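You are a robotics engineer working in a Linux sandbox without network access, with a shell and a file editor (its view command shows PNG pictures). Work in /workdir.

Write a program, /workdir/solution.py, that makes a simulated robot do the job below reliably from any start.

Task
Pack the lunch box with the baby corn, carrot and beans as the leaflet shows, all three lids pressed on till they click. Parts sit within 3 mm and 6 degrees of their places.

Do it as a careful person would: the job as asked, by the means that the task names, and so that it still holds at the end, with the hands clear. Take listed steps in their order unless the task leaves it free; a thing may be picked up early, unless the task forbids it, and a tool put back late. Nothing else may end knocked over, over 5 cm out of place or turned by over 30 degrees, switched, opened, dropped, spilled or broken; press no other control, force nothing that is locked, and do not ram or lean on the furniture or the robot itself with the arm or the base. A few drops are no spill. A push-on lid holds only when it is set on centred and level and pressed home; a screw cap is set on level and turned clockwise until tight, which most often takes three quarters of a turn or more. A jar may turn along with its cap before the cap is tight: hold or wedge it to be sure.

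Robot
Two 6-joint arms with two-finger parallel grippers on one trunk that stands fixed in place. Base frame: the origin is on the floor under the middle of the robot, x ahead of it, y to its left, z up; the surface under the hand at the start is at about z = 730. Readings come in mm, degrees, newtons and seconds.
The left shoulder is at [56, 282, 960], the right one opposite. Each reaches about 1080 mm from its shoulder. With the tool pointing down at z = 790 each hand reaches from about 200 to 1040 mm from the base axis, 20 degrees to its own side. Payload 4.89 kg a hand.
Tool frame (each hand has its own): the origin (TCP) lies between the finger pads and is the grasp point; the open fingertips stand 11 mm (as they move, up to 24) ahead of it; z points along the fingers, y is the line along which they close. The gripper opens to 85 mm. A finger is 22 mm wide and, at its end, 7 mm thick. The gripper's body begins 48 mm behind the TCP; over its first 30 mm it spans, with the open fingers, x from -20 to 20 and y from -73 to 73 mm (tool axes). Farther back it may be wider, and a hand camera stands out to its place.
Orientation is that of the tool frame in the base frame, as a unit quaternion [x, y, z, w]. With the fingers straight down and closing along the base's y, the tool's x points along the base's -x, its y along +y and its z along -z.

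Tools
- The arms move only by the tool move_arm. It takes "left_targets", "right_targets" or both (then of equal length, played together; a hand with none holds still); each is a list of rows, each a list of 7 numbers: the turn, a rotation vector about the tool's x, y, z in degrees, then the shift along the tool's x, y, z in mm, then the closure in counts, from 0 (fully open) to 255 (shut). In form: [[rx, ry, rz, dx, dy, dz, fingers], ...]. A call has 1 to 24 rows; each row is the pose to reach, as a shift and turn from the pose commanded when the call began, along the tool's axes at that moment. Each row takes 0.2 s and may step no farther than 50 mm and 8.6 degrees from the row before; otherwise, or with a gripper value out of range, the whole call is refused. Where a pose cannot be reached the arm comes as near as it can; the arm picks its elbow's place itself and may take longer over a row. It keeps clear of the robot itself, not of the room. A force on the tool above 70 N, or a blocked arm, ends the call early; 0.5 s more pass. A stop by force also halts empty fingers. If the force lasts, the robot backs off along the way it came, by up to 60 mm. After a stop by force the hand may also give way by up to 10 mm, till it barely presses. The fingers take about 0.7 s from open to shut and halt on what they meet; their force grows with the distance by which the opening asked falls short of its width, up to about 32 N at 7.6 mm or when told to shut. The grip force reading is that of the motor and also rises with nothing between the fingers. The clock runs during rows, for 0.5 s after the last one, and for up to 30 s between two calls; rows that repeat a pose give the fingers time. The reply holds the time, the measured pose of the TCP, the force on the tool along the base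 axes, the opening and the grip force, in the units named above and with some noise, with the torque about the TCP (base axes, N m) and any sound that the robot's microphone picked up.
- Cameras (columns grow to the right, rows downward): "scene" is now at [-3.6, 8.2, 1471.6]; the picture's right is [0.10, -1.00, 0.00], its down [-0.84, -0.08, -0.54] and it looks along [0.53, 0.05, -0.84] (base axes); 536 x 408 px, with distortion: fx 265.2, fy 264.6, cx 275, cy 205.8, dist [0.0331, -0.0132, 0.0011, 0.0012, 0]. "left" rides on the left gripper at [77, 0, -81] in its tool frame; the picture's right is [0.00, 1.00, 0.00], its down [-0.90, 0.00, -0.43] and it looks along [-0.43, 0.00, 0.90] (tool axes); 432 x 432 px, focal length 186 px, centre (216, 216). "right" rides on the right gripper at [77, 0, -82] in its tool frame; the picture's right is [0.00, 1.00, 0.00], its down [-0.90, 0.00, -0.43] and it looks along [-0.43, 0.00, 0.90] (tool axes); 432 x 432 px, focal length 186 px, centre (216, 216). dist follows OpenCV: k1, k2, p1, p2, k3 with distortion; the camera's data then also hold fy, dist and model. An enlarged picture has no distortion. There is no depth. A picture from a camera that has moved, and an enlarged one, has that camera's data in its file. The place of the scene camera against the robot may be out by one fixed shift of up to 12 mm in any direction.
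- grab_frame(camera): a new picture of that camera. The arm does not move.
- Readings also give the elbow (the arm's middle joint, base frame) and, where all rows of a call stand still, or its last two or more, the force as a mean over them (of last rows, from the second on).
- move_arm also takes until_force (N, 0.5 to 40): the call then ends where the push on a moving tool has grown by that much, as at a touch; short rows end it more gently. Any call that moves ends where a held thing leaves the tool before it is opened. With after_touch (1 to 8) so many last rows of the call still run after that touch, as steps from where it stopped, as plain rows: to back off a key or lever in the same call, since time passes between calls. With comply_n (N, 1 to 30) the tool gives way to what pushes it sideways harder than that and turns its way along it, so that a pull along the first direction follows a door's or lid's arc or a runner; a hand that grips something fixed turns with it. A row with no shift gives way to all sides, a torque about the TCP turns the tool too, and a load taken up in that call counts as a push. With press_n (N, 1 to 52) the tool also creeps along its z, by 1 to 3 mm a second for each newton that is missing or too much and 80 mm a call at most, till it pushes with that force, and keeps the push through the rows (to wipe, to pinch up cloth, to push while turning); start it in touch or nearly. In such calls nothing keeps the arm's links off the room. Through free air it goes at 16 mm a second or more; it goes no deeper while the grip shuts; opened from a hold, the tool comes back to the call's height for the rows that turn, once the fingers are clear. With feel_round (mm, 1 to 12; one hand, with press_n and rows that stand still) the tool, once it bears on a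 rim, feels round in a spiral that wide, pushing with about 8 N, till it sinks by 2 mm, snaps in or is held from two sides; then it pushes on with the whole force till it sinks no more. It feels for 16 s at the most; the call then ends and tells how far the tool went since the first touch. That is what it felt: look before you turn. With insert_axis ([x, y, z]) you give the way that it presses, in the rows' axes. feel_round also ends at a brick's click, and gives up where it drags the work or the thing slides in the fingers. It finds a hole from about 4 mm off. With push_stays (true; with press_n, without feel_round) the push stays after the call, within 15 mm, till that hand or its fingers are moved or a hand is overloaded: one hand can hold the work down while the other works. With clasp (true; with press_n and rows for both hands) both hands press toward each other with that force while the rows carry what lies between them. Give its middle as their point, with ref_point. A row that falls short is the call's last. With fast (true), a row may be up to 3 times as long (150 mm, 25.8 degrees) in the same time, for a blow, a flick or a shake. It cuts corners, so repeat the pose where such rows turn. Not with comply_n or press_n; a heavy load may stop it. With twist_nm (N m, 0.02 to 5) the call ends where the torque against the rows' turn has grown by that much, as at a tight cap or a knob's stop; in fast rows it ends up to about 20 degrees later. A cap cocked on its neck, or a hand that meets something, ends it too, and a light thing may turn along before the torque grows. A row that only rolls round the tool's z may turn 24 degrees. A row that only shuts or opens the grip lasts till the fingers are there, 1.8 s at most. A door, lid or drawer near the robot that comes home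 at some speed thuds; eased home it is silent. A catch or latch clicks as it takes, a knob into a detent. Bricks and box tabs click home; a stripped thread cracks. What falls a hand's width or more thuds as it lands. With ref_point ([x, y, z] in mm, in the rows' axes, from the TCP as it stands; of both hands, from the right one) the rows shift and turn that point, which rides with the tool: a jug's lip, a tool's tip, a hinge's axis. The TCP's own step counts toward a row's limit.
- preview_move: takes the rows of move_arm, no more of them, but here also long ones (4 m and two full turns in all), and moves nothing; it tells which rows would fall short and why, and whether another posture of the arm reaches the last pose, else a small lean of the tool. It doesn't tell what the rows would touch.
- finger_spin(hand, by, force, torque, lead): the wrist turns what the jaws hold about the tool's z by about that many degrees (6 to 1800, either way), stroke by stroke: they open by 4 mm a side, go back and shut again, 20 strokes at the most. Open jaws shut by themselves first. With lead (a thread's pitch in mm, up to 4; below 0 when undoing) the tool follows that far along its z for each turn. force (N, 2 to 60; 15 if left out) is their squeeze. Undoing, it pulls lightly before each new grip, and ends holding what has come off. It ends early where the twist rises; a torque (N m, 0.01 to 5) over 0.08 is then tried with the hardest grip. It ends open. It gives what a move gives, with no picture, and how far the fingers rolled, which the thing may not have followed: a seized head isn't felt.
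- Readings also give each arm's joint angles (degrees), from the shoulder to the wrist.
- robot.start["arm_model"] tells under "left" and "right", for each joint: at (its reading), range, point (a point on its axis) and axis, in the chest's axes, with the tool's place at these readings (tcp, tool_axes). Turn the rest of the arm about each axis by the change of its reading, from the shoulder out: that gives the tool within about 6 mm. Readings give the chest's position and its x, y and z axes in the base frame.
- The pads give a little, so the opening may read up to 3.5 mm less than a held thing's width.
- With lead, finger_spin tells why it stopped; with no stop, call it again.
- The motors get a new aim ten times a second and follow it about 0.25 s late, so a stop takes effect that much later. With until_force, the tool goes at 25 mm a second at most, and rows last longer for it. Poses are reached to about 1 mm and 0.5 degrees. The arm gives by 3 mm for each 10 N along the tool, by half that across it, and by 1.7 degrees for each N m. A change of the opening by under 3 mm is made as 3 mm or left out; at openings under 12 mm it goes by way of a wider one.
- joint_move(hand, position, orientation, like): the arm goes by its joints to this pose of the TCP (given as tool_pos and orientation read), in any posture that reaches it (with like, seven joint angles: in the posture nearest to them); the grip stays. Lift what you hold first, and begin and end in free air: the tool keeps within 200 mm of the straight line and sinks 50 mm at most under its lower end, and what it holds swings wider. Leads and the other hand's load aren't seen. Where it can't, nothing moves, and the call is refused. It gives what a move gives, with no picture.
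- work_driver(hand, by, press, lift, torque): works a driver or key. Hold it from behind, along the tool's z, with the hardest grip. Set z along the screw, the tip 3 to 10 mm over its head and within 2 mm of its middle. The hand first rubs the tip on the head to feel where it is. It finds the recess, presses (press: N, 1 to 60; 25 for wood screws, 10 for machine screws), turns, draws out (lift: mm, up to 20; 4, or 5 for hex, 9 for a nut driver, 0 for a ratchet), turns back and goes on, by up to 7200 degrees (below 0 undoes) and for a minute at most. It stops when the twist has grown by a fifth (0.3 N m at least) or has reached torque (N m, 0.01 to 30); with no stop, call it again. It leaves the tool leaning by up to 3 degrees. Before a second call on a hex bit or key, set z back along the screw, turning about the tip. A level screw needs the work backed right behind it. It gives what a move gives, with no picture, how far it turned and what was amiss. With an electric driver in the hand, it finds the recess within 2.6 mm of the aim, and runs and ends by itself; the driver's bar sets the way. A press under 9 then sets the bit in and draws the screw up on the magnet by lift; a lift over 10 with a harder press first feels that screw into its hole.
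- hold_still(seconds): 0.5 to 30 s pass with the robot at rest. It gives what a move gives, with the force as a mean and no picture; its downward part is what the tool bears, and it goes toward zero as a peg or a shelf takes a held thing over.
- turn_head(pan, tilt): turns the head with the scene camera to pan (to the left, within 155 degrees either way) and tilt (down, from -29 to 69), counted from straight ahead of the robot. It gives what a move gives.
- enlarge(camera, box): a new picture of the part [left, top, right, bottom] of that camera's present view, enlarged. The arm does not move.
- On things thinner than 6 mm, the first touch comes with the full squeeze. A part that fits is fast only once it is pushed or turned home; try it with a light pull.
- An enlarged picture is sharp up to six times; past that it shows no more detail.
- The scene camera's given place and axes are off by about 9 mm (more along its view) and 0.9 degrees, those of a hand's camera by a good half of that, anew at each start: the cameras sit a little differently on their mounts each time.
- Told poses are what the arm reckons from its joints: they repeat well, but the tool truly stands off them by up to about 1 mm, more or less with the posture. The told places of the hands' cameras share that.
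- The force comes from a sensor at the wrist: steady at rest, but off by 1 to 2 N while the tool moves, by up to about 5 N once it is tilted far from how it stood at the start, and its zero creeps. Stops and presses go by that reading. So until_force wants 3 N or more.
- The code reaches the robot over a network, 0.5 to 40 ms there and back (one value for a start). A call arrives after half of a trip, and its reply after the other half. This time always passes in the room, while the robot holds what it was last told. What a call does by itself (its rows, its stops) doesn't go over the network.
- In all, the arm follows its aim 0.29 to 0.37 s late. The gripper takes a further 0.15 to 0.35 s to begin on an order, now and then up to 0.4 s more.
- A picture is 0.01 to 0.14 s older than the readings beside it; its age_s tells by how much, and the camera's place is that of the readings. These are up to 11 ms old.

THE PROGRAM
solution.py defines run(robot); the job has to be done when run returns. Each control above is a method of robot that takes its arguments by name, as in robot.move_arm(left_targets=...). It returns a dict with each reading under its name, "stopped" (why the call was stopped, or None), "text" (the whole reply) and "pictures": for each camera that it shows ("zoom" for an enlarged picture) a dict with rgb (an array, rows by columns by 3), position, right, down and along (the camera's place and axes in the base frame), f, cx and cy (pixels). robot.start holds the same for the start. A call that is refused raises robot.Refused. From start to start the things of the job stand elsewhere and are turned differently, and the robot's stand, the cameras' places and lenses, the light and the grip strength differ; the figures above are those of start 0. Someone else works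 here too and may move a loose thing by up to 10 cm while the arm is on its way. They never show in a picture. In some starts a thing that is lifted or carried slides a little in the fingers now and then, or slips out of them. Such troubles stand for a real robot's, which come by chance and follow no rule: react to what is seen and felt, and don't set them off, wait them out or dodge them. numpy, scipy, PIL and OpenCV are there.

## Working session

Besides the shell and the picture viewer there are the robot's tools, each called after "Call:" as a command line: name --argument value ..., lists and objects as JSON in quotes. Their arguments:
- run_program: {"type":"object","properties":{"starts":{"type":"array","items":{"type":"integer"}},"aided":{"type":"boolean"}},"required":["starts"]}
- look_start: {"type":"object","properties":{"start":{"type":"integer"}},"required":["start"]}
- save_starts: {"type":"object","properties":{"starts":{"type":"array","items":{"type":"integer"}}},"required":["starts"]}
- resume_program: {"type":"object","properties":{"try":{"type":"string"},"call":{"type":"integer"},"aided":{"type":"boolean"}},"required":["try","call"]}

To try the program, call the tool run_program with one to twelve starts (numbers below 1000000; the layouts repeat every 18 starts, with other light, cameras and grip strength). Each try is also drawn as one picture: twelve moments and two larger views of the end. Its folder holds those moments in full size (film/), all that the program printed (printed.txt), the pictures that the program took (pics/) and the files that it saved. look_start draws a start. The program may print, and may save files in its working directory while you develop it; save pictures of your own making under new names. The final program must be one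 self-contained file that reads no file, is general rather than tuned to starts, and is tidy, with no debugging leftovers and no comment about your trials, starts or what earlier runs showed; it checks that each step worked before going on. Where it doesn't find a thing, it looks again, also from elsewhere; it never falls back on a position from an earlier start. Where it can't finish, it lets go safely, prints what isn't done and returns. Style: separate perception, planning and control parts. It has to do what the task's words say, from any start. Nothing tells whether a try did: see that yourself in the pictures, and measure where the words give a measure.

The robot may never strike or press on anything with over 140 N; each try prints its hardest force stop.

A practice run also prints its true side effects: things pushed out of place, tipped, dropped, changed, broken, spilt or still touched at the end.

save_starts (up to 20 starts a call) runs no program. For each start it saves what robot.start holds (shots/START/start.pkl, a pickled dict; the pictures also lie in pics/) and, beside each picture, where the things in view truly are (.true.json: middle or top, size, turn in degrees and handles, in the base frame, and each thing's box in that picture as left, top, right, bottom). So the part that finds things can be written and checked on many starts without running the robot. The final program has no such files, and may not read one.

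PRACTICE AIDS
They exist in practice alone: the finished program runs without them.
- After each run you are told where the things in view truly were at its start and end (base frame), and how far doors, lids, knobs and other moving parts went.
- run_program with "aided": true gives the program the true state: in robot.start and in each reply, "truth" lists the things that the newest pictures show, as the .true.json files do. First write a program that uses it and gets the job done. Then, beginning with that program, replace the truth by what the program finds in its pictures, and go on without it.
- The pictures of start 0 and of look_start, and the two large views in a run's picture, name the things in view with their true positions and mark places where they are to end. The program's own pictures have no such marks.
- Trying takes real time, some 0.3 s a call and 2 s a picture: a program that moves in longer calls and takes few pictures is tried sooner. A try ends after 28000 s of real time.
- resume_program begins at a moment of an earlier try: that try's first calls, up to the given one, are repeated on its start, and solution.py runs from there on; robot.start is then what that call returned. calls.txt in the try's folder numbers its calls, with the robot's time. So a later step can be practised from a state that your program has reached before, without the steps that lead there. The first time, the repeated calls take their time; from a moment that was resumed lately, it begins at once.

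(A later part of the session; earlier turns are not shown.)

```bash
cd /workdir && ls && wc -l src/* && cat build.sh && cat src/00_head* src/05_parts*
```

```text
__pycache__
build.sh
dev
devlib.py
exp1.py
exp2.py
exp3.py
exp4.py
exp5.py
exp6.py
mont.py
pics
runs
sec.sh
shots
solution.py
src
start0
t1.py
t10.py
t2.py
t3.py
t4.py
t5.py
t6.py
t7.py
t8.py
t9.py
tmp
vis0.py
   78 src/00_head.py
  137 src/05_parts.py
  341 src/10_perception.py
  254 src/20_planning.py
  223 src/30_control.py
  448 src/40_task.py
 1481 total
#!/bin/bash
# build.sh [dev tails...]
cd /workdir; cat src/*.py "$@" > solution.py && python -m py_compile solution.py && wc -l solution.py
"""Packs the lunch box as its leaflet shows and presses the three lids on till they click.

Units are mm, degrees and newtons. A pose is a 4x4 matrix in the base frame. The pose of a
hand is that of its tool turned upright: z points away from the fingers, which close along y,
and the camera rides on the -x side.
"""
import re
from collections import Counter
from dataclasses import dataclass
from itertools import groupby, islice, product

import cv2
import numpy as np
from scipy import ndimage
from scipy.optimize import least_squares
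from scipy.spatial.transform import Rotation


class Setback(Exception):
    """A step did not work; it may work when it is tried afresh."""


# ---------------------------------------------------------------------------------- geometry

def frame(x=0.0, y=0.0, z=0.0, yaw=0.0, pitch=0.0, roll=0.0):
    """The pose with this origin, turned about z, then its own y, then its own x."""
    angles = np.radians([yaw, pitch, roll])
    (ca, cb, cc), (sa, sb, sc) = np.cos(angles), np.sin(angles)
    return np.array([[ca * cb, ca * sb * sc - sa * cc, ca * sb * cc + sa * sc, x],
                     [sa * cb, sa * sb * sc + ca * cc, sa * sb * cc - ca * sc, y],
                     [-sb, cb * sc, cb * cc, z],
                     [0.0, 0.0, 0.0, 1.0]])


def coords(pose):
    """The six arguments of frame() that give this pose."""
    angles = [np.arctan2(pose[1, 0], pose[0, 0]), -np.arcsin(np.clip(pose[2, 0], -1, 1)),
              np.arctan2(pose[2, 1], pose[2, 2])]
    return np.r_[pose[:3, 3], np.degrees(angles)]


def inverse(pose):
    return np.linalg.inv(pose)


def apply(pose, points):
    return np.asarray(points) @ pose[:3, :3].T + pose[:3, 3]


def raised(pose, by):
    return frame(z=by) @ pose


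def at_height(pose, z):
    return raised(pose, z - pose[2, 3])


def levelled(pose):
    return frame(*coords(pose)[:4])


def tilt(pose):
    return float(np.degrees(np.arccos(np.clip(pose[2, 2], -1, 1))))


def apart(a, b):
    """The level distance between two poses."""
    return float(np.hypot(*(a[:2, 3] - b[:2, 3])))


def wrapped(angle, period=360.0):
    return (angle + period / 2) % period - period / 2


HALF_TURN = frame(yaw=180)
UPRIGHT = frame(pitch=180)      # from a tool's frame to its hand's, and back


# ------------------------------------------------------------------- the parts and their places

TABLE_Z, BOARD_Z = 730.0, 742.0
FULL_OPENING = 85.2
LET_GO = 4.0                    # the fingers open by this much to let a part go
CAMERA_SPOT = (-77.0, 0.0, 81.0)
PARTITION_Y = -54.5


def slab(length, width, bottom, top, corner=0.0):
    """The corner points of an upright block, its upright edges rounded with this radius."""
    ring = [(sx * (length / 2 - corner) + corner * np.cos(angle),
             sy * (width / 2 - corner) + corner * np.sin(angle))
            for quarter, (sx, sy) in enumerate([(1, 1), (-1, 1), (-1, -1), (1, -1)])
            for angle in np.radians(90 * quarter + np.linspace(0, 90, 4 if corner else 1))]
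    return np.array([(x, y, z) for z in (bottom, top) for x, y in ring])


def bevelled(length, width, height, bevel):
    return np.vstack([slab(length, width, bevel - height / 2, height / 2 - bevel),
                      slab(length - 2 * bevel, width - 2 * bevel, -height / 2, height / 2)])


def turned(profile, sides=12):
    """Points on a body that is round about x; the profile holds pairs of x and radius."""
    angles = np.arange(sides) * 2 * np.pi / sides
    return np.array([(x, r * np.cos(a), r * np.sin(a)) for x, r in profile for a in angles])


def tapered(length, thick, thin):
    """Points on a stick along x whose section is a square with blunt corners."""
    section = np.vstack([slab(0, 1, -0.35, 0.35), slab(0, 0.7, -0.5, 0.5)])
    return np.vstack([section * thick - (length / 2, 0, 0), section * thin + (length / 2, 0, 0)])


def disc(profile):
    """Points on a body that is round about z."""
    return turned(profile, 36)[:, [1, 2, 0]]


@dataclass(frozen=True, eq=False)
class Kind:
    """A sort of thing. Its origin is its middle, and the fingers take it across its y.

    A block is given by the x and y of its middle, the z of its top, its length and its width.
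    """
    name: str
    tint: str
    size: tuple
    shape: np.ndarray       # points whose outline is what a camera sees in that tint
    spread: tuple           # how far its z, yaw, pitch and roll may lie from a first guess
    period: float = 180.0   # it looks the same after this turn about z
    dim_foot: bool = False  # only its top edges show sharply
    fringe: "Kind" = None   # a second outline of it, in another tint
    girth: float = 0.0      # the opening of fingers that hold it
    bite: float = 0.0       # the z down to which the fingertips take it
    food: bool = False
    rolls: bool = False     # its section is an octagon
    body: tuple = ()        # its blocks, unless it is a single one
    holder: tuple = ()      # the blocks of the rack or rest in which it is laid out
    perch: float = 0.0      # how far above the board that holds it

    @property
    def round(self):
        return self.size[0] == self.size[1]

    def width_at(self, z):
        return min(self.girth, np.sqrt(2) * self.girth - 2 * z) if self.rolls else self.girth

    @property
    def blocks(self):
        if self.rolls:
            return [(0, 0, z, self.size[0], self.width_at(z)) for z in np.linspace(0.2, 0.5, 4) * self.girth]
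        return self.body or [(0, 0, self.size[2] / 2, *self.size[:2])]

    @property
    def resting_z(self):
        return BOARD_Z + self.perch + self.size[2] / 2


BOARD = Kind("board", "wood", (337, 797, 12), slab(337, 797, 6, 6), (0, 20, 0, 0))
BOX = Kind("box", "teal", (106, 206, 44), slab(106.3, 206.3, -19, 21.6, 6), (15, 20, 0, 0), dim_foot=True,
           body=((0, 0, -18, 106, 206), (0, PARTITION_Y, 12, 100, 3), (0, -78, -6, 50, 44),
                 (51.5, 0, 22, 3, 206), (-51.5, 0, 22, 3, 206), (0, 101.5, 22, 106, 3), (0, -101.5, 22, 106, 3)))
SHUT_BOX = Kind("shut box", "pale teal", BOX.size, np.vstack([BOX.shape, slab(106, 206, 23, 26)]), BOX.spread,
                dim_foot=True)
DIVIDER = Kind("divider", "white", (99, 3.6, 31), slab(99, 4, -15.5, 15.5), (0.5, 20, 0.5, 1),
               dim_foot=True, girth=3.6, bite=-0.5, holder=((0, 0, -3.5, 60, 15),))
CORN = Kind("baby corn", "yellow", (82, 14.5, 14.4),
            turned([(-41, 6.5), (-37, 7.8), (-10, 7.7), (20, 6.4), (36, 5.1), (41, 2.1)]), (6, 20, 15, 0),
            period=360, girth=14.4, bite=-2.5, food=True, rolls=True)
CARROT = Kind("carrot", "orange", (78, 12, 12), bevelled(78, 12, 12, 0.7), (6, 20, 15, 5),
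              girth=12, bite=0, food=True)
BEAN = Kind("bean", "green", (80, 10.5, 10), turned([(-40, 5.4), (40, 5.4)]), (6, 20, 15, 0),
            girth=10.2, bite=-2.2, food=True, rolls=True)
POT_WALL = Kind("wall of the sauce pot", "white", (41, 41, 23), disc([(-11.5, 20.6), (11.5, 20.6)]), ())
POT = Kind("sauce pot", "rim", (41, 41, 23), disc([(11.5, 19.2)]), (6, 0, 20, 20), fringe=POT_WALL,
           girth=41, bite=2.5)
POT_LID = Kind("sauce pot lid", "red", (41, 41, 12), disc([(-6, 17.2), (-1, 20.6), (6, 20.6)]),
               (6, 0, 15, 15), girth=41, bite=-1)
LID_PLATE = Kind("plate of the box lid", "pale teal", (206, 106, 4), slab(206, 106, -5.5, -1.5), ())
LID = Kind("box lid", "deep teal", (206, 106, 21), slab(184, 29, -1.5, 10.5), (4, 20, 4, 4), dim_foot=True,
           fringe=LID_PLATE, girth=29, bite=1, body=((0, 0, -1.5, 206, 106), (0, 0, 10.5, 184, 29)))
CHOPSTICK = Kind("chopstick", "red", (170, 6.5, 7), tapered(170.3, 7.8, 5.5), (6, 20, 4, 0),
                 period=360, girth=6.5, bite=-4.5, holder=((54, 0, -3.5, 10, 40), (-54, 0, -3.5, 10, 40)), perch=8)
COVER = Kind("chopstick cover", "teal", (190, 35.6, 14), slab(190, 35.6, -7, 7), (4, 20, 3, 1), dim_foot=True,
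             girth=35.6, bite=-4)


@dataclass(frozen=True, eq=False)
class Place:
    """Where the leaflet puts a part: in the frame of the box, or of the part at its base."""
    kind: Kind
    pose: np.ndarray
    vantage: tuple          # the shift of the hand from there at which it sees both part and place
    entry: float = 0.0      # the depth to which it is guided in; a part without one is laid in a row
    clicks: bool = False
    base: "Place" = None


def row(kind, middle, pitch):
    """Three pieces side by side on the box's floor; the middle one goes in last."""
    return [Place(kind, frame(0, middle + side * pitch, kind.size[2] / 2 - 18), (0, 0, 65))
            for side in (1, -1, 0)]


POT_PLACE = Place(POT, frame(0, -78, -6.5, yaw=-90), (-45, 0, 85), entry=40)
LID_PLACE = Place(LID, frame(z=27.5, yaw=90), (0, 120, 30), entry=6, clicks=True)
LEAFLET = [
    *(Place(DIVIDER, frame(0, y, -2.5), (35, 0, 75), entry=40) for y in (40, -10)),
    *row(CORN, 70.9, 17.2), *row(CARROT, 14.8, 14.0), *row(BEAN, -32.6, 12.4),
    POT_PLACE,
    Place(POT_LID, frame(z=12.5), (55, 0, 45), entry=22, clicks=True, base=POT_PLACE),
    LID_PLACE,
    *(Place(CHOPSTICK, frame(0, y, 3.5, yaw=180), (0, 35, 50), base=LID_PLACE) for y in (4.7, -4.7)),
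    Place(COVER, frame(z=6.5), (0, 95, 30), entry=12, clicks=True, base=LID_PLACE),
]
```

```bash
cd /workdir && cat src/10_perception*
```

```text
# -------------------------------------------------------------------------------- perception

# For each tint: how much of it a colour holds, a damping for dark colours, and the share of
# the brightness from which a colour counts as that tint.
TINTS = {
    "teal": (lambda r, g, b: np.minimum(g, b) - r, 40, 0.11),
    "deep teal": (lambda r, g, b: np.maximum(np.minimum(g, b) - r, 0.1 * g), 5, 0.3),
    "pale teal": (lambda r, g, b: g - r, 10, 0.08),
    "green": (lambda r, g, b: np.minimum(2.2 * g - 2 * r, g - b), 15, 0.28),
    "yellow": (lambda r, g, b: g - b - np.maximum(r - g, 2 * (g - r) - 0.1 * g), 40, 0.11),
    "orange": (lambda r, g, b: np.minimum(g - b, r - g), 100, 0.15),
    "red": (lambda r, g, b: r - 2 * g + b, 30, 0.30),
    "white": (lambda r, g, b: np.minimum(r, b) - 0.7 * np.maximum(r, g), 100, 0.08),
    "wood": (lambda r, g, b: r - g, 10, 0.13),
}
BOARD_COLOUR = np.array([1.0, 0.774, 0.644])    # under white light
RIM_WIDTH = 3.0


def tint_score(colours, tint, burnt_out=0.0):
    """About +1 for colours of this tint, 0 at its border and -1 or less for others.

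    Yellow and orange fade where a picture is overexposed; they score at least `burnt_out` there.
    """
    amount, damping, border = TINTS[tint]
    red, green, blue = np.moveaxis(colours, -1, 0)
    score = amount(red, green, blue) / (colours.max(-1) + damping) / border - 1
    if tint in ("yellow", "orange"):
        score = np.where((red > 248) & (green > 205), np.maximum(score, burnt_out), score)
    return score


def camera_pose(picture):
    left, _, right = np.linalg.svd(np.transpose([picture[k] for k in ("right", "down", "along")]))
    pose = frame(*picture["position"])
    pose[:3, :3] = left @ right
    return pose


class View:
    """A picture with the place of its camera: a mount on a carrier, which is the hand."""

    def __init__(self, picture, carrier, mount, gains=1.0):
        self.image = np.minimum(picture["rgb"] * gains / np.min(gains), 255).astype(np.float32)
        self.focal = picture["f"]
        self.centre = np.array([picture["cx"], picture["cy"]]) - 0.5
        self.carrier = carrier
        self.camera = carrier @ mount
        self.hidden = np.zeros(self.image.shape[:2], np.uint8)

    def project(self, points):
        """The pixels of these points, and the size of a pixel there in mm."""
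        local = (np.asarray(points) - self.camera[:3, 3]) @ self.camera[:3, :3]
        grain = np.maximum(local[..., 2], 1.0) / self.focal
        return local[..., :2] / grain[..., None] + self.centre, grain

    def window(self, points):
        """The square part of the picture that holds these points; None if that is all of it."""
        size = len(self.image)
        pixels = np.clip(self.project(points)[0], 0, size)
        side = int(max(np.ptp(pixels, axis=0).max(), size / 6))
        left, top = np.clip((pixels.min(0) + pixels.max(0) - side) / 2, 0, size - side).astype(int).tolist()
        return [left, top, left + side, top + side] if side < 0.92 * size else None

    def hide(self, points):
        """Marks what lies within the outline of these points as not to be looked at."""
        pixels = np.clip(self.project(points)[0], -2e4, 2e4).astype(np.int32)
        cv2.fillConvexPoly(self.hidden, cv2.convexHull(pixels), 1)

    def sample(self, pixels):
        """The colours at a grid of pixels, and which of them can be seen."""
        u, v = np.moveaxis(pixels.astype(np.float32), -1, 0)
        colours = cv2.remap(self.image, u, v, cv2.INTER_LINEAR, borderMode=cv2.BORDER_REPLICATE)
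        return colours, cv2.remap(self.hidden, u, v, cv2.INTER_NEAREST, borderValue=1) == 0

    def plan_view(self, pose, half, cell):
        """The square round a pose's origin as seen down its z: columns along x, rows along y."""
        steps = np.arange(-round(half / cell), round(half / cell) + 1) * cell
        x, y = np.meshgrid(steps, steps)
        return self.sample(self.project(apply(pose, np.dstack([x, y, 0 * x])))[0])


def block_matches(layer, length, width):
    """How well, and at which yaw, a block of this size in cells stands out at each cell."""
    size, middle = layer.shape[::-1], ((len(layer) - 1) / 2,) * 2
    length, width = int(length) | 1, int(width) | 1
    best, best_yaw = np.full(layer.shape, -1.0, np.float32), np.zeros(layer.shape)
    for yaw in np.arange(0, 180, np.clip(50 * width / length, 2, 5)):
        spin = cv2.getRotationMatrix2D(middle, yaw, 1)
        spun = cv2.warpAffine(layer, spin, size)
        half = cv2.blur(spun, (length // 2 | 1, width))
        side, end = cv2.blur(spun, (length, 3)), cv2.blur(spun, (3, width))
        inside = np.minimum(np.roll(half, length // 4, 1), np.roll(half, -(length // 4), 1))
        around = [np.roll(side, sign * (width // 2 + 5), 0) for sign in (1, -1)]
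        around += [np.roll(end, sign * (length // 2 + 5), 1) for sign in (1, -1)]
        match = inside - (np.max(around, 0) + np.mean(around, 0)) / 2
        match = cv2.warpAffine(match, spin, size, flags=cv2.INTER_LINEAR | cv2.WARP_INVERSE_MAP)
        best_yaw[match > best] = yaw
        best = np.maximum(best, match)
    return best, best_yaw


def ring_matches(colours, seen, radius):
    """How well a thin, bright, closed ring of about this radius in cells lies round each cell."""
    light = np.log(colours.min(-1) + 20)
    ridges = cv2.morphologyEx(light, cv2.MORPH_TOPHAT, np.ones((5, 5)))
    ridges = np.clip(ridges / 0.15 - 0.2, 0, 1) * seen
    y, x = np.mgrid[-20:21, -20:21]
    band = np.clip(1 - (np.hypot(x, y) / radius - 0.93) ** 2 / 0.13, 0, 1)
    sector = np.floor(np.arctan2(y, x) / np.pi * 6) % 12
    arcs = [cv2.filter2D(ridges, -1, band * (sector == k) / radius) for k in range(12)]
    return cv2.blur(np.minimum(np.sort(arcs, 0)[:4], 1).mean(0), (3, 3)), np.zeros(light.shape)


def detect(view, kind, around, half, count):
    """Rough level poses, at the height of `around`, of up to `count` things like this kind."""
    middle, cell = frame(*around[:3, 3]), 1.5
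    colours, seen = view.plan_view(raised(middle, kind.shape[:, 2].mean()), half * 1.2 + 60, cell)
    length, width = np.ptp(kind.shape, axis=0)[:2] / cell
    if kind.tint == "rim":
        match, yaws = ring_matches(colours, seen, length / 2)
    else:
        layer = np.clip(0.5 + 1.5 * tint_score(colours, kind.tint), 0, 1) * seen
        match, yaws = block_matches(layer.astype(np.float32), length, max(width, 3))
    y, x = (np.indices(match.shape) - len(match) // 2) * cell
    match[np.maximum(abs(x), abs(y)) > half] = 0
    poses = []
    while len(poses) < count and match.max() > 0.2:
        peak = np.unravel_index(match.argmax(), match.shape)
        local = frame(x[peak], y[peak], 0, yaws[peak])
        poses.append(middle @ local)
        offsets = abs(apply(inverse(local), np.dstack([x, y, 0 * x])))
        match[(offsets[..., 0] < length * cell * 0.8) & (offsets[..., 1] < width * cell * 0.6 + 4)] = 0
    return poses


def detect_broad(views, kind, around, half):
    """The poses of broad patches with the tint and outline of this kind, the likeliest first."""
    middle, cell = frame(*around[:3, 3]), 3.0
    plans = [view.plan_view(middle, half + kind.size[1] * 0.7, cell) for view in views]
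    mask = sum(np.clip(tint_score(colours, kind.tint), -0.3, 0.3) * seen for colours, seen in plans) > 0
    mask = ndimage.binary_opening(ndimage.binary_fill_holes(ndimage.binary_closing(mask)), iterations=4)
    patches = cv2.findContours(mask.astype(np.uint8), cv2.RETR_EXTERNAL, cv2.CHAIN_APPROX_SIMPLE)[0]
    fits = []
    for centre, (across, along), yaw in map(cv2.minAreaRect, patches):
        if min(across, along) * cell > 0.8 * kind.size[0]:
            x, y = (np.array(centre) - len(mask) // 2) * cell
            rough = middle @ frame(x, y, 0, wrapped(yaw + 90 * (across > along), 180))
            fits.append(fit(kind, rough, views, (30, 30, *kind.spread), (24.0, 16.0, 8.0, 4.0, 2.0)))
    return [pose for pose, quality in sorted(fits, key=lambda f: -f[1]) if quality > 0.4]


def outline(view, kind, pose):
    """Points of a thing, in its own frame, along its outline, and the outward ways in the picture."""
    pixels = view.project(apply(pose, kind.shape))[0]
    corners = cv2.convexHull(pixels.astype(np.float32), returnPoints=False)[:, 0]
    points, normals = [], []
    for a, b in zip(corners, np.roll(corners, -1)):
        du, dv = pixels[b] - pixels[a]
        length = np.hypot(du, dv) + 1e-9
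        count = int(np.clip(0.45 * length ** 0.75, 1, 120))
        shares = (np.arange(count)[:, None] + 0.5) / count
        points.append(kind.shape[a] + shares * (kind.shape[b] - kind.shape[a]))
        normals.append(np.tile([dv / length, -du / length], (count, 1)))
    return np.vstack(points), np.vstack(normals)


class Trace:
    """The edges that a view shows within `reach` mm of a thing's supposed outline."""

    def __init__(self, view, kind, pose, reach):
        points, normals = outline(view, kind, pose)
        pixels, grain = view.project(apply(pose, points))
        margin = RIM_WIDTH / 2 if kind.tint == "rim" else 0.0
        stride = np.maximum((reach + margin) / grain / 14, 0.4)[:, None] * normals
        steps = np.arange(-20, 21)
        lines = pixels[:, None] + stride[:, None] * steps[:, None]
        samples = [view.sample(lines + (shift * normals[:, ::-1] * [1, -1])[:, None])
                   for shift in (-1, 0, 1)]
        colours = np.mean([sample[0] for sample in samples], 0)
        seen = samples[1][1][:, 12:29].all(1)
        step_mm = np.linalg.norm(stride, axis=1) * grain
        if kind.tint == "rim":
            strength = sharp = self.rim_strength(colours, margin / step_mm)
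        else:
            score = tint_score(colours, kind.tint, burnt_out=0.45)
            strength, sharp = self.fall(np.clip(score, -1.5, 0.8)), self.fall(score)
        within = abs(steps) * step_mm[:, None] <= np.maximum(reach, 2 * grain)[:, None]
        peak = (strength * within * (1 - (steps / 24) ** 2)).argmax(1)
        rows = np.arange(len(peak))
        weights = (np.maximum(sharp, 0) * (abs(steps - steps[peak, None]) <= 4)) ** 3 + 1e-12
        offsets = np.clip(weights @ steps / weights.sum(1), steps[peak] - 4, steps[peak] + 4)
        found = seen & (strength[rows, peak] > 0.035)
        self.view, self.visible = view, int(seen.sum())
        self.points, self.normals = points[found], normals[found]
        self.pixels = (pixels + stride * offsets[:, None])[found]
        blurred = kind.dim_foot & (points[:, 2] < kind.shape[:, 2].max() - 0.5)
        self.doubt = (np.hypot(0.5, 0.25 / grain) * np.where(blurred, 4, 1))[found]

    @staticmethod
    def fall(values):
        return -ndimage.gaussian_filter1d(values, 1.5, axis=1, order=1, mode="nearest")

    def rim_strength(self, colours, half_width):
        """High where the light rises half a rim before and falls half a rim after."""
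        fall = self.fall(np.log(colours.min(-1) + 20))
        rows, columns = np.indices(fall.shape)
        after, before = (np.maximum(sign * ndimage.map_coordinates(
            fall, [rows, columns + sign * half_width[:, None]], order=1), 0) for sign in (1, -1))
        return 4 * np.sqrt((after + 0.001) * (before + 0.001))

    def misses(self, pose):
        """How far each edge lies off the outline at this pose, in units of its uncertainty."""
        pixels = self.view.project(apply(pose, self.points))[0]
        return ((pixels - self.pixels) * self.normals).sum(1) / self.doubt


def adjust(misses, start, spread):
    """The values, expected within `spread` of zero, that make the misses least."""
    spread = np.asarray(spread, float)
    free = spread > 0

    def filled(values):
        full = np.zeros(len(spread))
        full[free] = values
        return full

    def costs(values):
        miss = misses(filled(values))
        return np.r_[np.sign(miss) * np.sqrt(np.log1p(miss ** 2 / 3) / 2), values / spread[free]]

    return filled(least_squares(costs, start[free], x_scale=spread[free], max_nfev=25).x)


def agreement(traces, pose):
    """The share of the visible outline that fits this pose, in the view that fits worst."""
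    shares = [[(abs(trace.misses(pose)) < 2.5).sum() / max(trace.visible, 15) for trace in group]
              for _, group in groupby(traces, key=lambda trace: trace.view)]
    return min(0.7 * max(share) + 0.3 * min(share) for share in shares)


def fit(kind, guess, views, spread=None, reaches=(7.0, 4.0, 2.0, 1.2)):
    """The pose near a guess at which a thing's outline fits the views, and how well it does."""
    spread = (20, 20, *kind.spread) if spread is None else spread
    change = np.zeros(6)
    for reach in reaches:
        traces = [Trace(view, part, guess @ frame(*change), reach)
                  for view in views for part in (kind, kind.fringe) if part]
        change = adjust(lambda values: np.concatenate(
            [trace.misses(guess @ frame(*values)) for trace in traces]) / reach, change, spread)
    pose = guess @ frame(*change)
    return pose, agreement(traces, pose)


def ways_to_lie(kind):
    """Changes to a rough level pose from which to begin fitting."""
    if kind is POT:
        return [frame()] + [frame(z=-4, yaw=yaw, pitch=22) for yaw in (0, 90, 180, 270)]
    shifts = (0, 9, -9) if kind.size[0] > 150 else (0,)
    return [frame(shift, yaw=yaw) for shift in shifts for yaw in np.arange(0, kind.period, 180)]


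def recognise(kind, rough, views, spread=None):
    """The best fit over the ways in which a thing may lie at a rough pose."""
    return max((fit(kind, rough @ way, views, spread) for way in ways_to_lie(kind)), key=lambda f: f[1])


def find_row(view, kind, middle):
    """The poses of the pieces that lie flat, side by side, round a pose; the plainest first."""
    askew = np.degrees(kind.girth / kind.size[0])
    fits = [fit(kind, middle @ frame(0, y, 0, yaw), [view], (10, 10, 0, 15, 0, 0), (6.0, 3.0, 1.2))
            for y in np.linspace(-1.5, 1.5, 9) * kind.girth for yaw in (0, askew, -askew)]
    poses = []
    for pose, quality in sorted(fits, key=lambda f: -f[1]):
        if quality > 0.3 and all(abs((inverse(other) @ pose)[1, 3]) > 0.75 * kind.girth for other in poses):
            poses.append(pose)
    return [pose for pose in poses if fit(kind, pose, [view], (5, 5, 8, 2, 0, 0))[0][2, 3] < pose[2, 3] + 5.5]


def calibrate(views, mount, box):
    """The camera's true mount and the box's pose from several views, and how well they fit."""
    def box_at(values):
        for view in views:
            view.camera = view.carrier @ mount @ frame(*values[6:])
        return box @ frame(*values[:6])

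    def misses(values):
        pose = box_at(values)
        return np.concatenate([trace.misses(pose) for trace in traces]) / reach

    change = np.zeros(12)
    for reach in (14.0, 8.0, 4.0, 2.0, 1.2):
        traces = [Trace(view, BOX, box_at(change), reach) for view in views]
        change = adjust(misses, change, (30, 30, 0.1, 10, 0, 0, 6, 6, 15, 0.7, 0.7, 0.7))
    return mount @ frame(*change[6:]), box_at(change), agreement(traces, box_at(change))


def face_box(views, box):
    """The box's pose, turned so that the wall before the pot's pocket lies on its -y side."""
    def ridge(view, pose):
        x, y = np.meshgrid(np.arange(-40.0, 40.0), PARTITION_Y + np.array([-3, 0, 3]))
        colours, seen = view.sample(view.project(apply(pose, np.dstack([x, y, 0 * x + 12])))[0])
        before, top, behind = np.log(colours.sum(-1) + 30)
        return np.clip(np.minimum(top - before, top - behind), 0, 0.2) @ seen.all(0)

    return max(box, box @ HALF_TURN, key=lambda pose: sum(ridge(view, pose) for view in views))


def rough_balance(picture):
    """Gains that make the brighter half of a picture nearly grey."""
    colours = picture["rgb"].reshape(-1, 3) + 1.0
    colours = colours[colours.min(1) >= np.median(colours.min(1))]
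    gains = 1 / np.median(colours / colours[:, :1], 0)
    return gains / gains.mean()


def white_balance(views, box):
    """Gains that give the board round the box the colour that it has under white light."""
    around = apply(box, [slab(BOX.size[0] + gap, BOX.size[1] + gap, -22, -22, 60)
                         for gap in range(70, 110, 4)])
    samples = [view.sample(view.project(around)[0]) for view in views]
    colours = np.vstack([colours[seen] for colours, seen in samples]) + 1
    gains = BOARD_COLOUR / np.median(colours / colours[:, :1], 0)
    return gains / gains.mean()


def finger_shapes(width):
    """Points round each finger and its links, in the hand's frame."""
    inner, tip = width / 2 - 1, fingertip(width) + 1.5
    section = [(12.5, inner, -tip), (12.5, inner + 10, -tip), (14, inner + 18, 12 - tip),
               (12.5, inner, 38 - tip), (21, inner + 36, 48 - tip), (21, inner + 36, 75)]
    finger = np.array([(sign * x, y, z) for x, y, z in section for sign in (1, -1)])
    return [finger, finger * [1, -1, 1], slab(44, 90, 44, 75)]


def fingertip(width):
    """How far the fingertips stand ahead of the grasp point at this opening."""
    return float(np.interp(width, [0, 20, 41, 60, 85], [24.3, 24, 22, 18.5, 11]))
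```

```bash
cd /workdir && cat src/20_planning* src/30_control*
```

```text
# ---------------------------------------------------------------------------------- planning

PUSH_GAP = 10.0         # a finger gets down between two pieces that lie this far apart


@dataclass(eq=False)
class Thing:
    kind: Kind
    pose: np.ndarray


@dataclass(eq=False)
class Grasp:
    hand: np.ndarray
    girth: float
    opening: float
    cost: float


@dataclass(eq=False)
class Stroke:
    """A sideways move of the hand that shifts a piece, from beside it or bearing on its top."""
    start: np.ndarray
    end: np.ndarray
    opening: float
    bears: bool = False


class Layout:
    """What is known of the things on the table."""

    def __init__(self):
        self.box = self.board = None
        self.loose, self.holders = [], []
        self.packed = {}        # for each filled place, its part's pose in the box's frame

    @property
    def shell(self):
        return SHUT_BOX if LID_PLACE in self.packed else BOX

    def target(self, place):
        return self.box @ self.packed.get(place.base, frame()) @ place.pose

    def part_at(self, place):
        return Thing(place.kind, self.box @ self.packed[place])

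    def pack(self, place, pose):
        self.packed[place] = inverse(self.box) @ pose

    def unpack(self, place):
        self.loose.append(self.part_at(place))
        del self.packed[place]

    def error(self, place):
        """The pose of a packed part in the frame of its place."""
        return inverse(self.target(place)) @ self.part_at(place).pose

    def things(self, but=None):
        return ([thing for thing in self.loose if thing is not but]
                + [self.part_at(place) for place in self.packed if place is not but])

    def filled(self, kind):
        return [place for place in LEAFLET if place.kind is kind and place in self.packed]

    def middle(self, kind):
        return np.mean([self.target(place) for place in LEAFLET if place.kind is kind], axis=0)

    def wanted(self, kind):
        return sum(place.kind is kind and place not in self.packed for place in LEAFLET)

    def beyond_board(self, point):
        """How far a point lies outside the board's outline; negative within it."""
        return float((abs(apply(inverse(self.board), point)) - np.divide(BOARD.size, 2))[:2].max())

    def obstacles(self, but=None):
        things = [Thing(BOARD, self.board), Thing(BOX, self.box), *self.things(but)]
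        return Obstacles([(thing.pose, thing.kind.blocks) for thing in things] + self.holders)


class Obstacles:
    """Blocks that reach down to the table."""

    def __init__(self, groups):
        blocks = [(pose, block) for pose, group in groups for block in group]
        self.into = np.array([inverse(pose @ frame(*block[:3])) for pose, block in blocks])
        self.half = np.array([(block[3] / 2, block[4] / 2, 0) for _, block in blocks])

    def clearance(self, points):
        local = self.into[:, :3, :3] @ points.T + self.into[:, :3, 3:]
        local[:, :2] = abs(local[:, :2])
        return min((local - self.half[..., None]).max(1).min(), points[:, 2].min() - TABLE_Z)


def surroundings(kind, pose, margin=15.0):
    length, width, height = kind.size
    return apply(pose, slab(length + 2 * margin, width + 2 * margin, -height / 2, height / 2))


def rested(kind, pose):
    """A measured pose, made exact if the thing lies flat on the table, the board or its holder."""
    heights = surroundings(kind, pose, 0)[:4, 2]
    for surface in (TABLE_Z, BOARD_Z, BOARD_Z + kind.perch):
        if abs(heights.mean() - surface) < 2.7 and np.ptp(heights) < 6:
            return at_height(levelled(pose), surface + kind.size[2] / 2)
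    return pose


def finger_undersides(opening, girth):
    """Points on the faces of the fingers that look down, in the hand's frame."""
    profile = [(0, 0), (3.2, 0), (6.5, 0), (8.5, 7.5), (11, 9.5), (14, 12)]
    profile += [(out, 24.5 + 0.75 * out) for out in range(17, 33, 3)]
    return np.array([(x, side * (opening / 2 + out), up - fingertip(girth))
                     for x in np.linspace(-11, 11, 9) for out, up in profile for side in (1, -1)])


def holds_on(thing):
    """The frames at which the fingers could close on a thing, each with its girth and a cost."""
    kind, pose = thing.kind, thing.pose
    if kind.round:
        uphill = np.degrees(np.arctan2(pose[2, 1], pose[2, 0]))
        yaws = (uphill, uphill + 180) if tilt(pose) > 8 else range(0, 360, 20)
        return [(pose @ frame(yaw=yaw), kind.girth, 0.0) for yaw in yaws]
    holds = [(pose @ frame(shift, yaw=yaw), kind.girth, abs(shift) / 8)
             for yaw in (0, 180) for shift in range(-30, 31, 6)]
    if kind.size[0] < FULL_OPENING:
        holds += [(pose @ frame(0, shift, 0, yaw), kind.size[0], 6 + abs(shift) / 8)
                  for yaw in (90, -90) for shift in range(-6, 7, 3)]
    return holds


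def plan_grasps(thing, layout):
    """The grasps of a thing that leave the fingers clear of all else, the best first."""
    obstacles, grasps = layout.obstacles(but=thing), []
    for centre, girth, cost in holds_on(thing):
        x, y, z, yaw, pitch, _ = coords(centre)
        for lean, lift, margin in product({pitch, 0.0}, (0, 1.8), (6, 3.5, 2)):
            hand = frame(x, y, z, yaw, lean) @ frame(z=thing.kind.bite + lift + fingertip(girth))
            opening = min(girth + 2 * margin, FULL_OPENING)
            room = min(obstacles.clearance(apply(hand, finger_undersides(width, girth)))
                       for width in (opening, girth))
            camera_out = max(layout.beyond_board(apply(hand, CAMERA_SPOT)), 0)
            if room > 0.8:
                grasps.append(Grasp(hand, girth, opening, cost + abs(pitch - lean) / 8 + lift
                                    + 4 / margin - 3 * min(room, 2.4) + camera_out / 100))
    return sorted(grasps, key=lambda grasp: grasp.cost)


def hold_of(thing, hand):
    """The pose of a thing in the hand that has closed on it, which centres and squares it."""
    x, _, z, yaw, _, _ = coords(inverse(hand) @ thing.pose)
    up = (inverse(hand) @ thing.pose)[:3, 2]
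    square = 0 if thing.kind.round else 90 * round(yaw / 90)
    return frame(x, 0, z, pitch=np.degrees(np.arctan2(up[0], up[2]))) @ frame(yaw=square)


def well_held(held):
    """Whether a thing sits in the hand so that it can go into its place like this."""
    x, _, z, yaw, _, _ = coords(held.pose)
    depth = z + held.kind.bite + fingertip(held.kind.girth)
    return (abs(x) < held.kind.size[0] / 8 and abs(depth) < 6 and tilt(held.pose) < 7
            and abs(wrapped(yaw, 180)) < 45)


def plan_release(hand, girth, place, layout):
    """Where to let a piece go that the fingers cannot take right down to its place in a row.

    One that rolls is let go nearer to the row's middle, if the fingers get lower there.
    """
    obstacles = layout.obstacles()
    fingers = np.vstack([finger_undersides(width, girth) for width in (girth, girth + LET_GO)])
    to_middle = (layout.middle(place.kind) - layout.target(place))[:3, 3]
    pitch = np.linalg.norm(to_middle)
    leeway = min(pitch, 2 * pitch - girth - PUSH_GAP) if layout.filled(place.kind) else pitch
    options = []
    for shift in np.arange(0, max(leeway * place.kind.rolls, 0) + 0.1, 0.5):
        pose = frame(*to_middle * shift / max(pitch, 1)) @ hand
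        while obstacles.clearance(apply(pose, fingers)) < 1.3:
            pose = raised(pose, 0.5)
        options.append((pose[2, 3] + shift / 2, pose))
    return min(options, key=lambda option: option[0])[1]


def sideways_errors(kind, error):
    """How far the two ends of a piece lie to the side of its place."""
    return apply(error, [(side * kind.size[0] / 3, 0, 0) for side in (1, -1)])[:, 1]


def misfit(error):
    """A part's error as a share of what the task allows."""
    x, y, _, yaw, _, _ = coords(error)
    return max(np.hypot(x, y) / 3, abs(yaw) / 6)


def plan_push(place, layout):
    """The stroke with which one finger's pad slides a piece to its place, if there is room."""
    kind, obstacles = place.kind, layout.obstacles(but=place)
    front, back = sideways_errors(kind, layout.error(place))
    way = -np.sign(front + back)
    along = kind.size[0] / 3 * way * (back - front) / (abs(front) + abs(back))
    heading = frame(along, yaw=90 - 90 * way)
    first, last = layout.part_at(place).pose @ heading, layout.target(place) @ heading
    shares = np.linspace(0, 1, 3 + int(apart(first, last) / 3))[:, None, None]
    best, best_score = None, -np.inf
    for tip, gap, roll, opening in product(np.linspace(-1.5, kind.size[2] / 2 - 1.6, 5), (2, 1.2, 0.6),
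                                           (0, 7, 14), range(25, 86, 5)):
        pad = frame(0, -kind.width_at(tip) / 2, tip, roll=roll) @ frame(0, opening / 2, fingertip(opening))
        start, end = first @ frame(0, -gap) @ pad, last @ pad
        a, b = (apply(hand, finger_undersides(opening, opening)) for hand in (start, end))
        score = min(obstacles.clearance(a), gap) - tip / 8 - roll / 30
        if score > best_score:
            room = min(obstacles.clearance((a + (b - a) * shares).reshape(-1, 3)), gap)
            score = room - tip / 8 - roll / 30
            if room > 0.5 and score > best_score:
                best, best_score = Stroke(start, end, opening), score
    return best


def plan_roll(place, layout):
    """The stroke with which the fingertips roll a piece over by one face toward its place."""
    kind, obstacles, opening = place.kind, layout.obstacles(but=place), 14
    way = -np.sign(layout.error(place)[1, 3])
    for lead in np.arange(4, 9, 0.5):
        start = layout.part_at(place).pose @ frame(-4, way * lead, kind.size[2] / 2 + fingertip(opening), 90 * way)
        if kind.rolls and obstacles.clearance(apply(raised(start, 2), finger_undersides(opening, opening))) > 1.2:
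            return Stroke(start, start @ frame(0.83 * kind.girth), opening, bears=True)
    return None


def plan_nudge(kind, layout, fussy):
    """The next stroke that tidies a row, if one is called for and can be made."""
    for place in sorted(layout.filled(kind), key=lambda place: -misfit(layout.error(place))):
        error = layout.error(place)
        _, aside, _, yaw, _, _ = abs(coords(error))
        if aside > 2.1 or yaw > 4.2 or (fussy and abs(sideways_errors(kind, error)).max() > 1.2):
            stroke = plan_push(place, layout) or (aside > 2.4 and plan_roll(place, layout))
            if stroke:
                return stroke
    return None


def free_spots(thing, layout):
    """Poses on the board where a thing can be laid down and taken afresh, the nearest first."""
    obstacles = layout.obstacles(but=thing)
    length, width, height = thing.kind.size
    x, y = np.meshgrid(np.arange(-length / 2 - 20, length / 2 + 25, 5), np.arange(-width / 2 - 28, width / 2 + 33, 5))
    footprint = np.c_[x.ravel(), y.ravel(), np.full(x.size, 2 - height / 2)]
    spots = [frame(*apply(layout.board, (u, v, 0))[:2], BOARD_Z + height / 2, coords(thing.pose)[3] + turn)
             for u in range(-100, 101, 20) for v in range(-340, 341, 20) for turn in (0, 45, -45, 90)]
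    for spot in sorted(spots, key=lambda spot: apart(spot, thing.pose)):
        corners = apply(spot, slab(length, width, 0, 0))
        if max(map(layout.beyond_board, corners)) < -15 and obstacles.clearance(apply(spot, footprint)) > 1:
            yield spot


# ----------------------------------------------------------------------------------- control

CRUISE_Z = 845.0        # at this height a hand and its load pass over everything on the board
WRIST_RANGE = 163.0
PRESS_LIMIT = 52.0


class Arm:
    """One arm with its gripper and camera. Keeps track of the pose last commanded."""

    def __init__(self, robot, side):
        self.robot, self.side = robot, side
        self.reply = robot.start
        self.aim = self.pose
        self.counts = self.to_counts(self.width)
        self.held = None        # a Thing, with its pose in the hand's frame
        self.held_width = 0.0
        self.clicks = 0
        model = robot.start["arm_model"][side]
        self.shoulder = np.array(model["point"][0][:2])
        self.sign = np.sign(self.shoulder[1])
        self.arm_offset = np.subtract(model["point"][1], model["point"][0]) @ model["axis"][1]
        self.picture = robot.start["pictures"][side]
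        self.told_mount = inverse(self.pose) @ camera_pose(self.picture)
        self.mount = self.told_mount
        self.gains = rough_balance(self.picture)

    def reading(self, name):
        return self.reply[f"{self.side}_{name}"]

    @property
    def pose(self):
        tool = frame(*self.reading("tool_pos"))
        tool[:3, :3] = Rotation.from_quat(self.reading("orientation")).as_matrix()
        return tool @ UPRIGHT

    @property
    def width(self):
        return self.reading("gripper_width")

    @property
    def push(self):
        return self.reading("ft_force")[2]

    @staticmethod
    def to_counts(width):
        return int(np.clip(round(255 * (1 - width / FULL_OPENING)), 0, 255))

    def view(self, points=None):
        """A new picture from the hand's camera, enlarged to show these points."""
        window = None if points is None else View(self.picture, self.pose, self.mount).window(points)
        if window is None:
            picture = self.robot.grab_frame(camera=self.side)["pictures"][self.side]
        else:
            picture = self.robot.enlarge(camera=self.side, box=window)["pictures"]["zoom"]
        hand = camera_pose(picture) @ inverse(self.told_mount)
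        hand[:3, 3] = self.pose[:3, 3]
        view = View(picture, hand, self.mount, self.gains)
        for shape in finger_shapes(self.width):
            view.hide(apply(hand, shape))
        return view

    def heading(self, pose):
        """The hand's yaw at this place when the wrist is in the middle of its range."""
        dx, dy = pose[:2, 3] - self.shoulder
        return np.degrees(np.arctan2(dy, dx) - np.arcsin(np.clip(self.arm_offset / np.hypot(dx, dy), -1, 1)))

    def wrist_turn(self, pose):
        return wrapped(coords(pose)[3] - self.heading(pose))

    def strain(self, pose):
        """A cost for how near a pose brings the wrist to the end of its range."""
        share = abs(self.wrist_turn(pose)) / WRIST_RANGE
        return 0.5 * share ** 2 if share < 1 else np.inf

    def handiest(self, pose):
        """This pose or its half turn, whichever the wrist comes to more easily."""
        return min(pose, pose @ HALF_TURN, key=lambda hand: self.strain(hand)
                   + abs(self.wrist_turn(hand) - self.wrist_turn(self.aim)) / 180)

    def targets(self, poses):
        rows, last = [], np.zeros(3)
        for pose in poses:
            step = UPRIGHT @ inverse(self.aim) @ pose @ UPRIGHT
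            turn = Rotation.from_matrix(step[:3, :3]).as_rotvec(degrees=True)
            if np.linalg.norm(turn - last) > 180:
                turn *= 1 - 360 / np.linalg.norm(turn)
            rows.append([*turn.tolist(), *step[:3, 3].tolist(), self.counts])
            last = turn
        return {f"{self.side}_targets": rows}

    def path(self, poses, step=48.0, turn=8.4):
        """Row poses through these poses, slower at each corner and within the wrist's range."""
        corners = [coords(pose) for pose in (self.aim, *poses)]
        for corner, pose in zip(corners, (self.aim, *poses)):
            corner[3] = self.heading(pose) + self.wrist_turn(pose)
        rows = []
        for a, b in zip(corners, corners[1:]):
            length = max(np.linalg.norm((b - a)[:3]) / step, np.abs(b - a)[3:].sum() / turn)
            weights = [1.0] if length < 0.4 else [0.35] + [1.0] * int(np.ceil(length - 0.7)) + [0.35]
            if length > 1e-3:
                rows += [frame(*(a + (b - a) * share)) for share in np.cumsum(weights) / sum(weights)]
        return rows or [poses[-1]]

    def can_reach(self, *poses):
        preview = self.robot.preview_move(**self.targets(self.path(poses, step=400, turn=60)))
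        return "every row is in reach" in preview["text"]

    def play(self, poses, **options):
        """Goes through the poses, a row each. Tells whether a touch that was asked for came."""
        for first in range(0, len(poses), 24):
            batch = poses[first:first + 24]
            self.reply = self.robot.move_arm(**self.targets(batch), **options)
            self.aim = batch[-1]
            self.clicks += bool(re.search("heard:.*(snap|click)", self.reply["text"]))
            stop = self.reply["stopped"]
            if stop and "row's line" in stop:
                self.aim = self.aim @ frame(z=(inverse(self.aim) @ self.pose)[2, 3])
                return True
            if stop or "out of reach" in self.reply["text"]:
                self.aim = self.pose
                if stop and "as was asked" in stop:
                    return True
                raise Setback(stop or f"the {self.side} hand cannot reach there")
        return False

    def move(self, *poses, width=None, step=48.0):
        if width is not None:
            self.counts = self.to_counts(width)
        self.play(self.path(poses, step) + [poses[-1]])

    def travel(self, goal, width=None):
        """Goes up, across and down; the fingers change their opening only once they are up."""
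        start, end = (at_height(pose, max(pose[2, 3], CRUISE_Z)) for pose in (self.aim, goal))
        if width is not None and self.aim[2, 3] < CRUISE_Z - 1:
            self.move(start)
        self.move(start, end, goal, width=width)

    def grip(self, width):
        self.counts = self.to_counts(width)
        self.play([self.aim])

    def take(self, thing):
        self.held, self.held_width = thing, self.width

    def let_go(self, by=LET_GO):
        self.held = None
        self.grip(self.width + by)

    def probe(self, depth, step=1.5, force=3.5):
        """Goes straight down till it touches; tells how much of the depth was left."""
        floor = self.aim[2, 3] - depth
        depths = np.linspace(0, depth, int(max(np.ceil(depth / step), 1)) + 1)[1:]
        self.play([raised(self.aim, -down) for down in depths], until_force=force)
        return self.pose[2, 3] - floor

    def settle(self, goal):
        """Comes back to a pose from a little aside till the hand stops very near to it."""
        close_enough, aside = np.array([0.2, 0.2, 9, 0.13, 0.3, 0.3]), np.array([9, 9, 0, 4, 2, 2])
        for patience in np.linspace(1, 1.8, 12):
            miss = coords(inverse(goal) @ self.pose)
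            off = abs(miss) > close_enough * patience
            if not off.any():
                return
            aim = self.aim @ frame(*(-0.7 * miss * off))
            self.play([raised(aim @ frame(*(aside * off * patience)), 8), aim, aim])

    def rub(self, radius):
        """Circles, wider and wider, while it bears lightly on what it touches."""
        centre = raised(self.aim, -1.0)
        radii, angles = np.linspace(0.5, radius, 21), np.arange(21) * np.radians(50)
        self.play([centre, *(centre @ frame(r * np.cos(a), r * np.sin(a)) for r, a in zip(radii, angles)), centre])

    def sweep(self, stroke):
        """Makes a stroke, unless the fingers do not get down to where it begins."""
        turn = inverse(stroke.start) @ self.handiest(stroke.start)
        self.travel(raised(stroke.start @ turn, 45), width=stroke.opening)
        turn = frame(0, (self.width - stroke.opening) / 2) @ turn
        start, end = stroke.start @ turn, stroke.end @ turn
        self.settle(raised(start, 45))
        if self.probe(41, step=3) > 2:
            return
        self.probe(4 + 3 * stroke.bears, step=1, force=3)
        short = self.pose[2, 3] - start[2, 3]
        self.play([raised(self.aim, -0.3 if stroke.bears else 0.8 * (short > 0.8))])
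        self.play(self.path([at_height(end, self.aim[2, 3])], step=1.5, turn=2), until_force=8)
        for _ in range(2):
            if apart(self.pose, end) > 0.45:
                self.play([frame(*np.clip((end - self.pose)[:2, 3], -1, 1)) @ self.aim])
        if not stroke.bears:
            self.play([frame(*-0.8 * stroke.end[:2, 1]) @ self.aim])

    def press(self):
        """Pushes down harder and harder till there is a click, and eases off again."""
        start, clicks, rest = self.aim, self.clicks, self.push
        for depth in np.arange(2.5, 30, 2.5):
            self.play([raised(start, -depth)])
            if self.clicks > clicks or self.push - rest > PRESS_LIMIT:
                break
        self.move(raised(start, 5), step=8)


class Arms:
    """The two arms, of which one works while the other stands aside."""

    def __init__(self, robot):
        self.left, self.right = Arm(robot, "left"), Arm(robot, "right")
        self.active = self.left

    @property
    def idle(self):
        return self.right if self.active is self.left else self.left

    def use(self, arm):
        if arm is not self.active:
            self.park()
            self.active = arm
        return arm

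    def park(self):
        self.active.travel(frame(480, 440 * self.active.sign, 1030))
```

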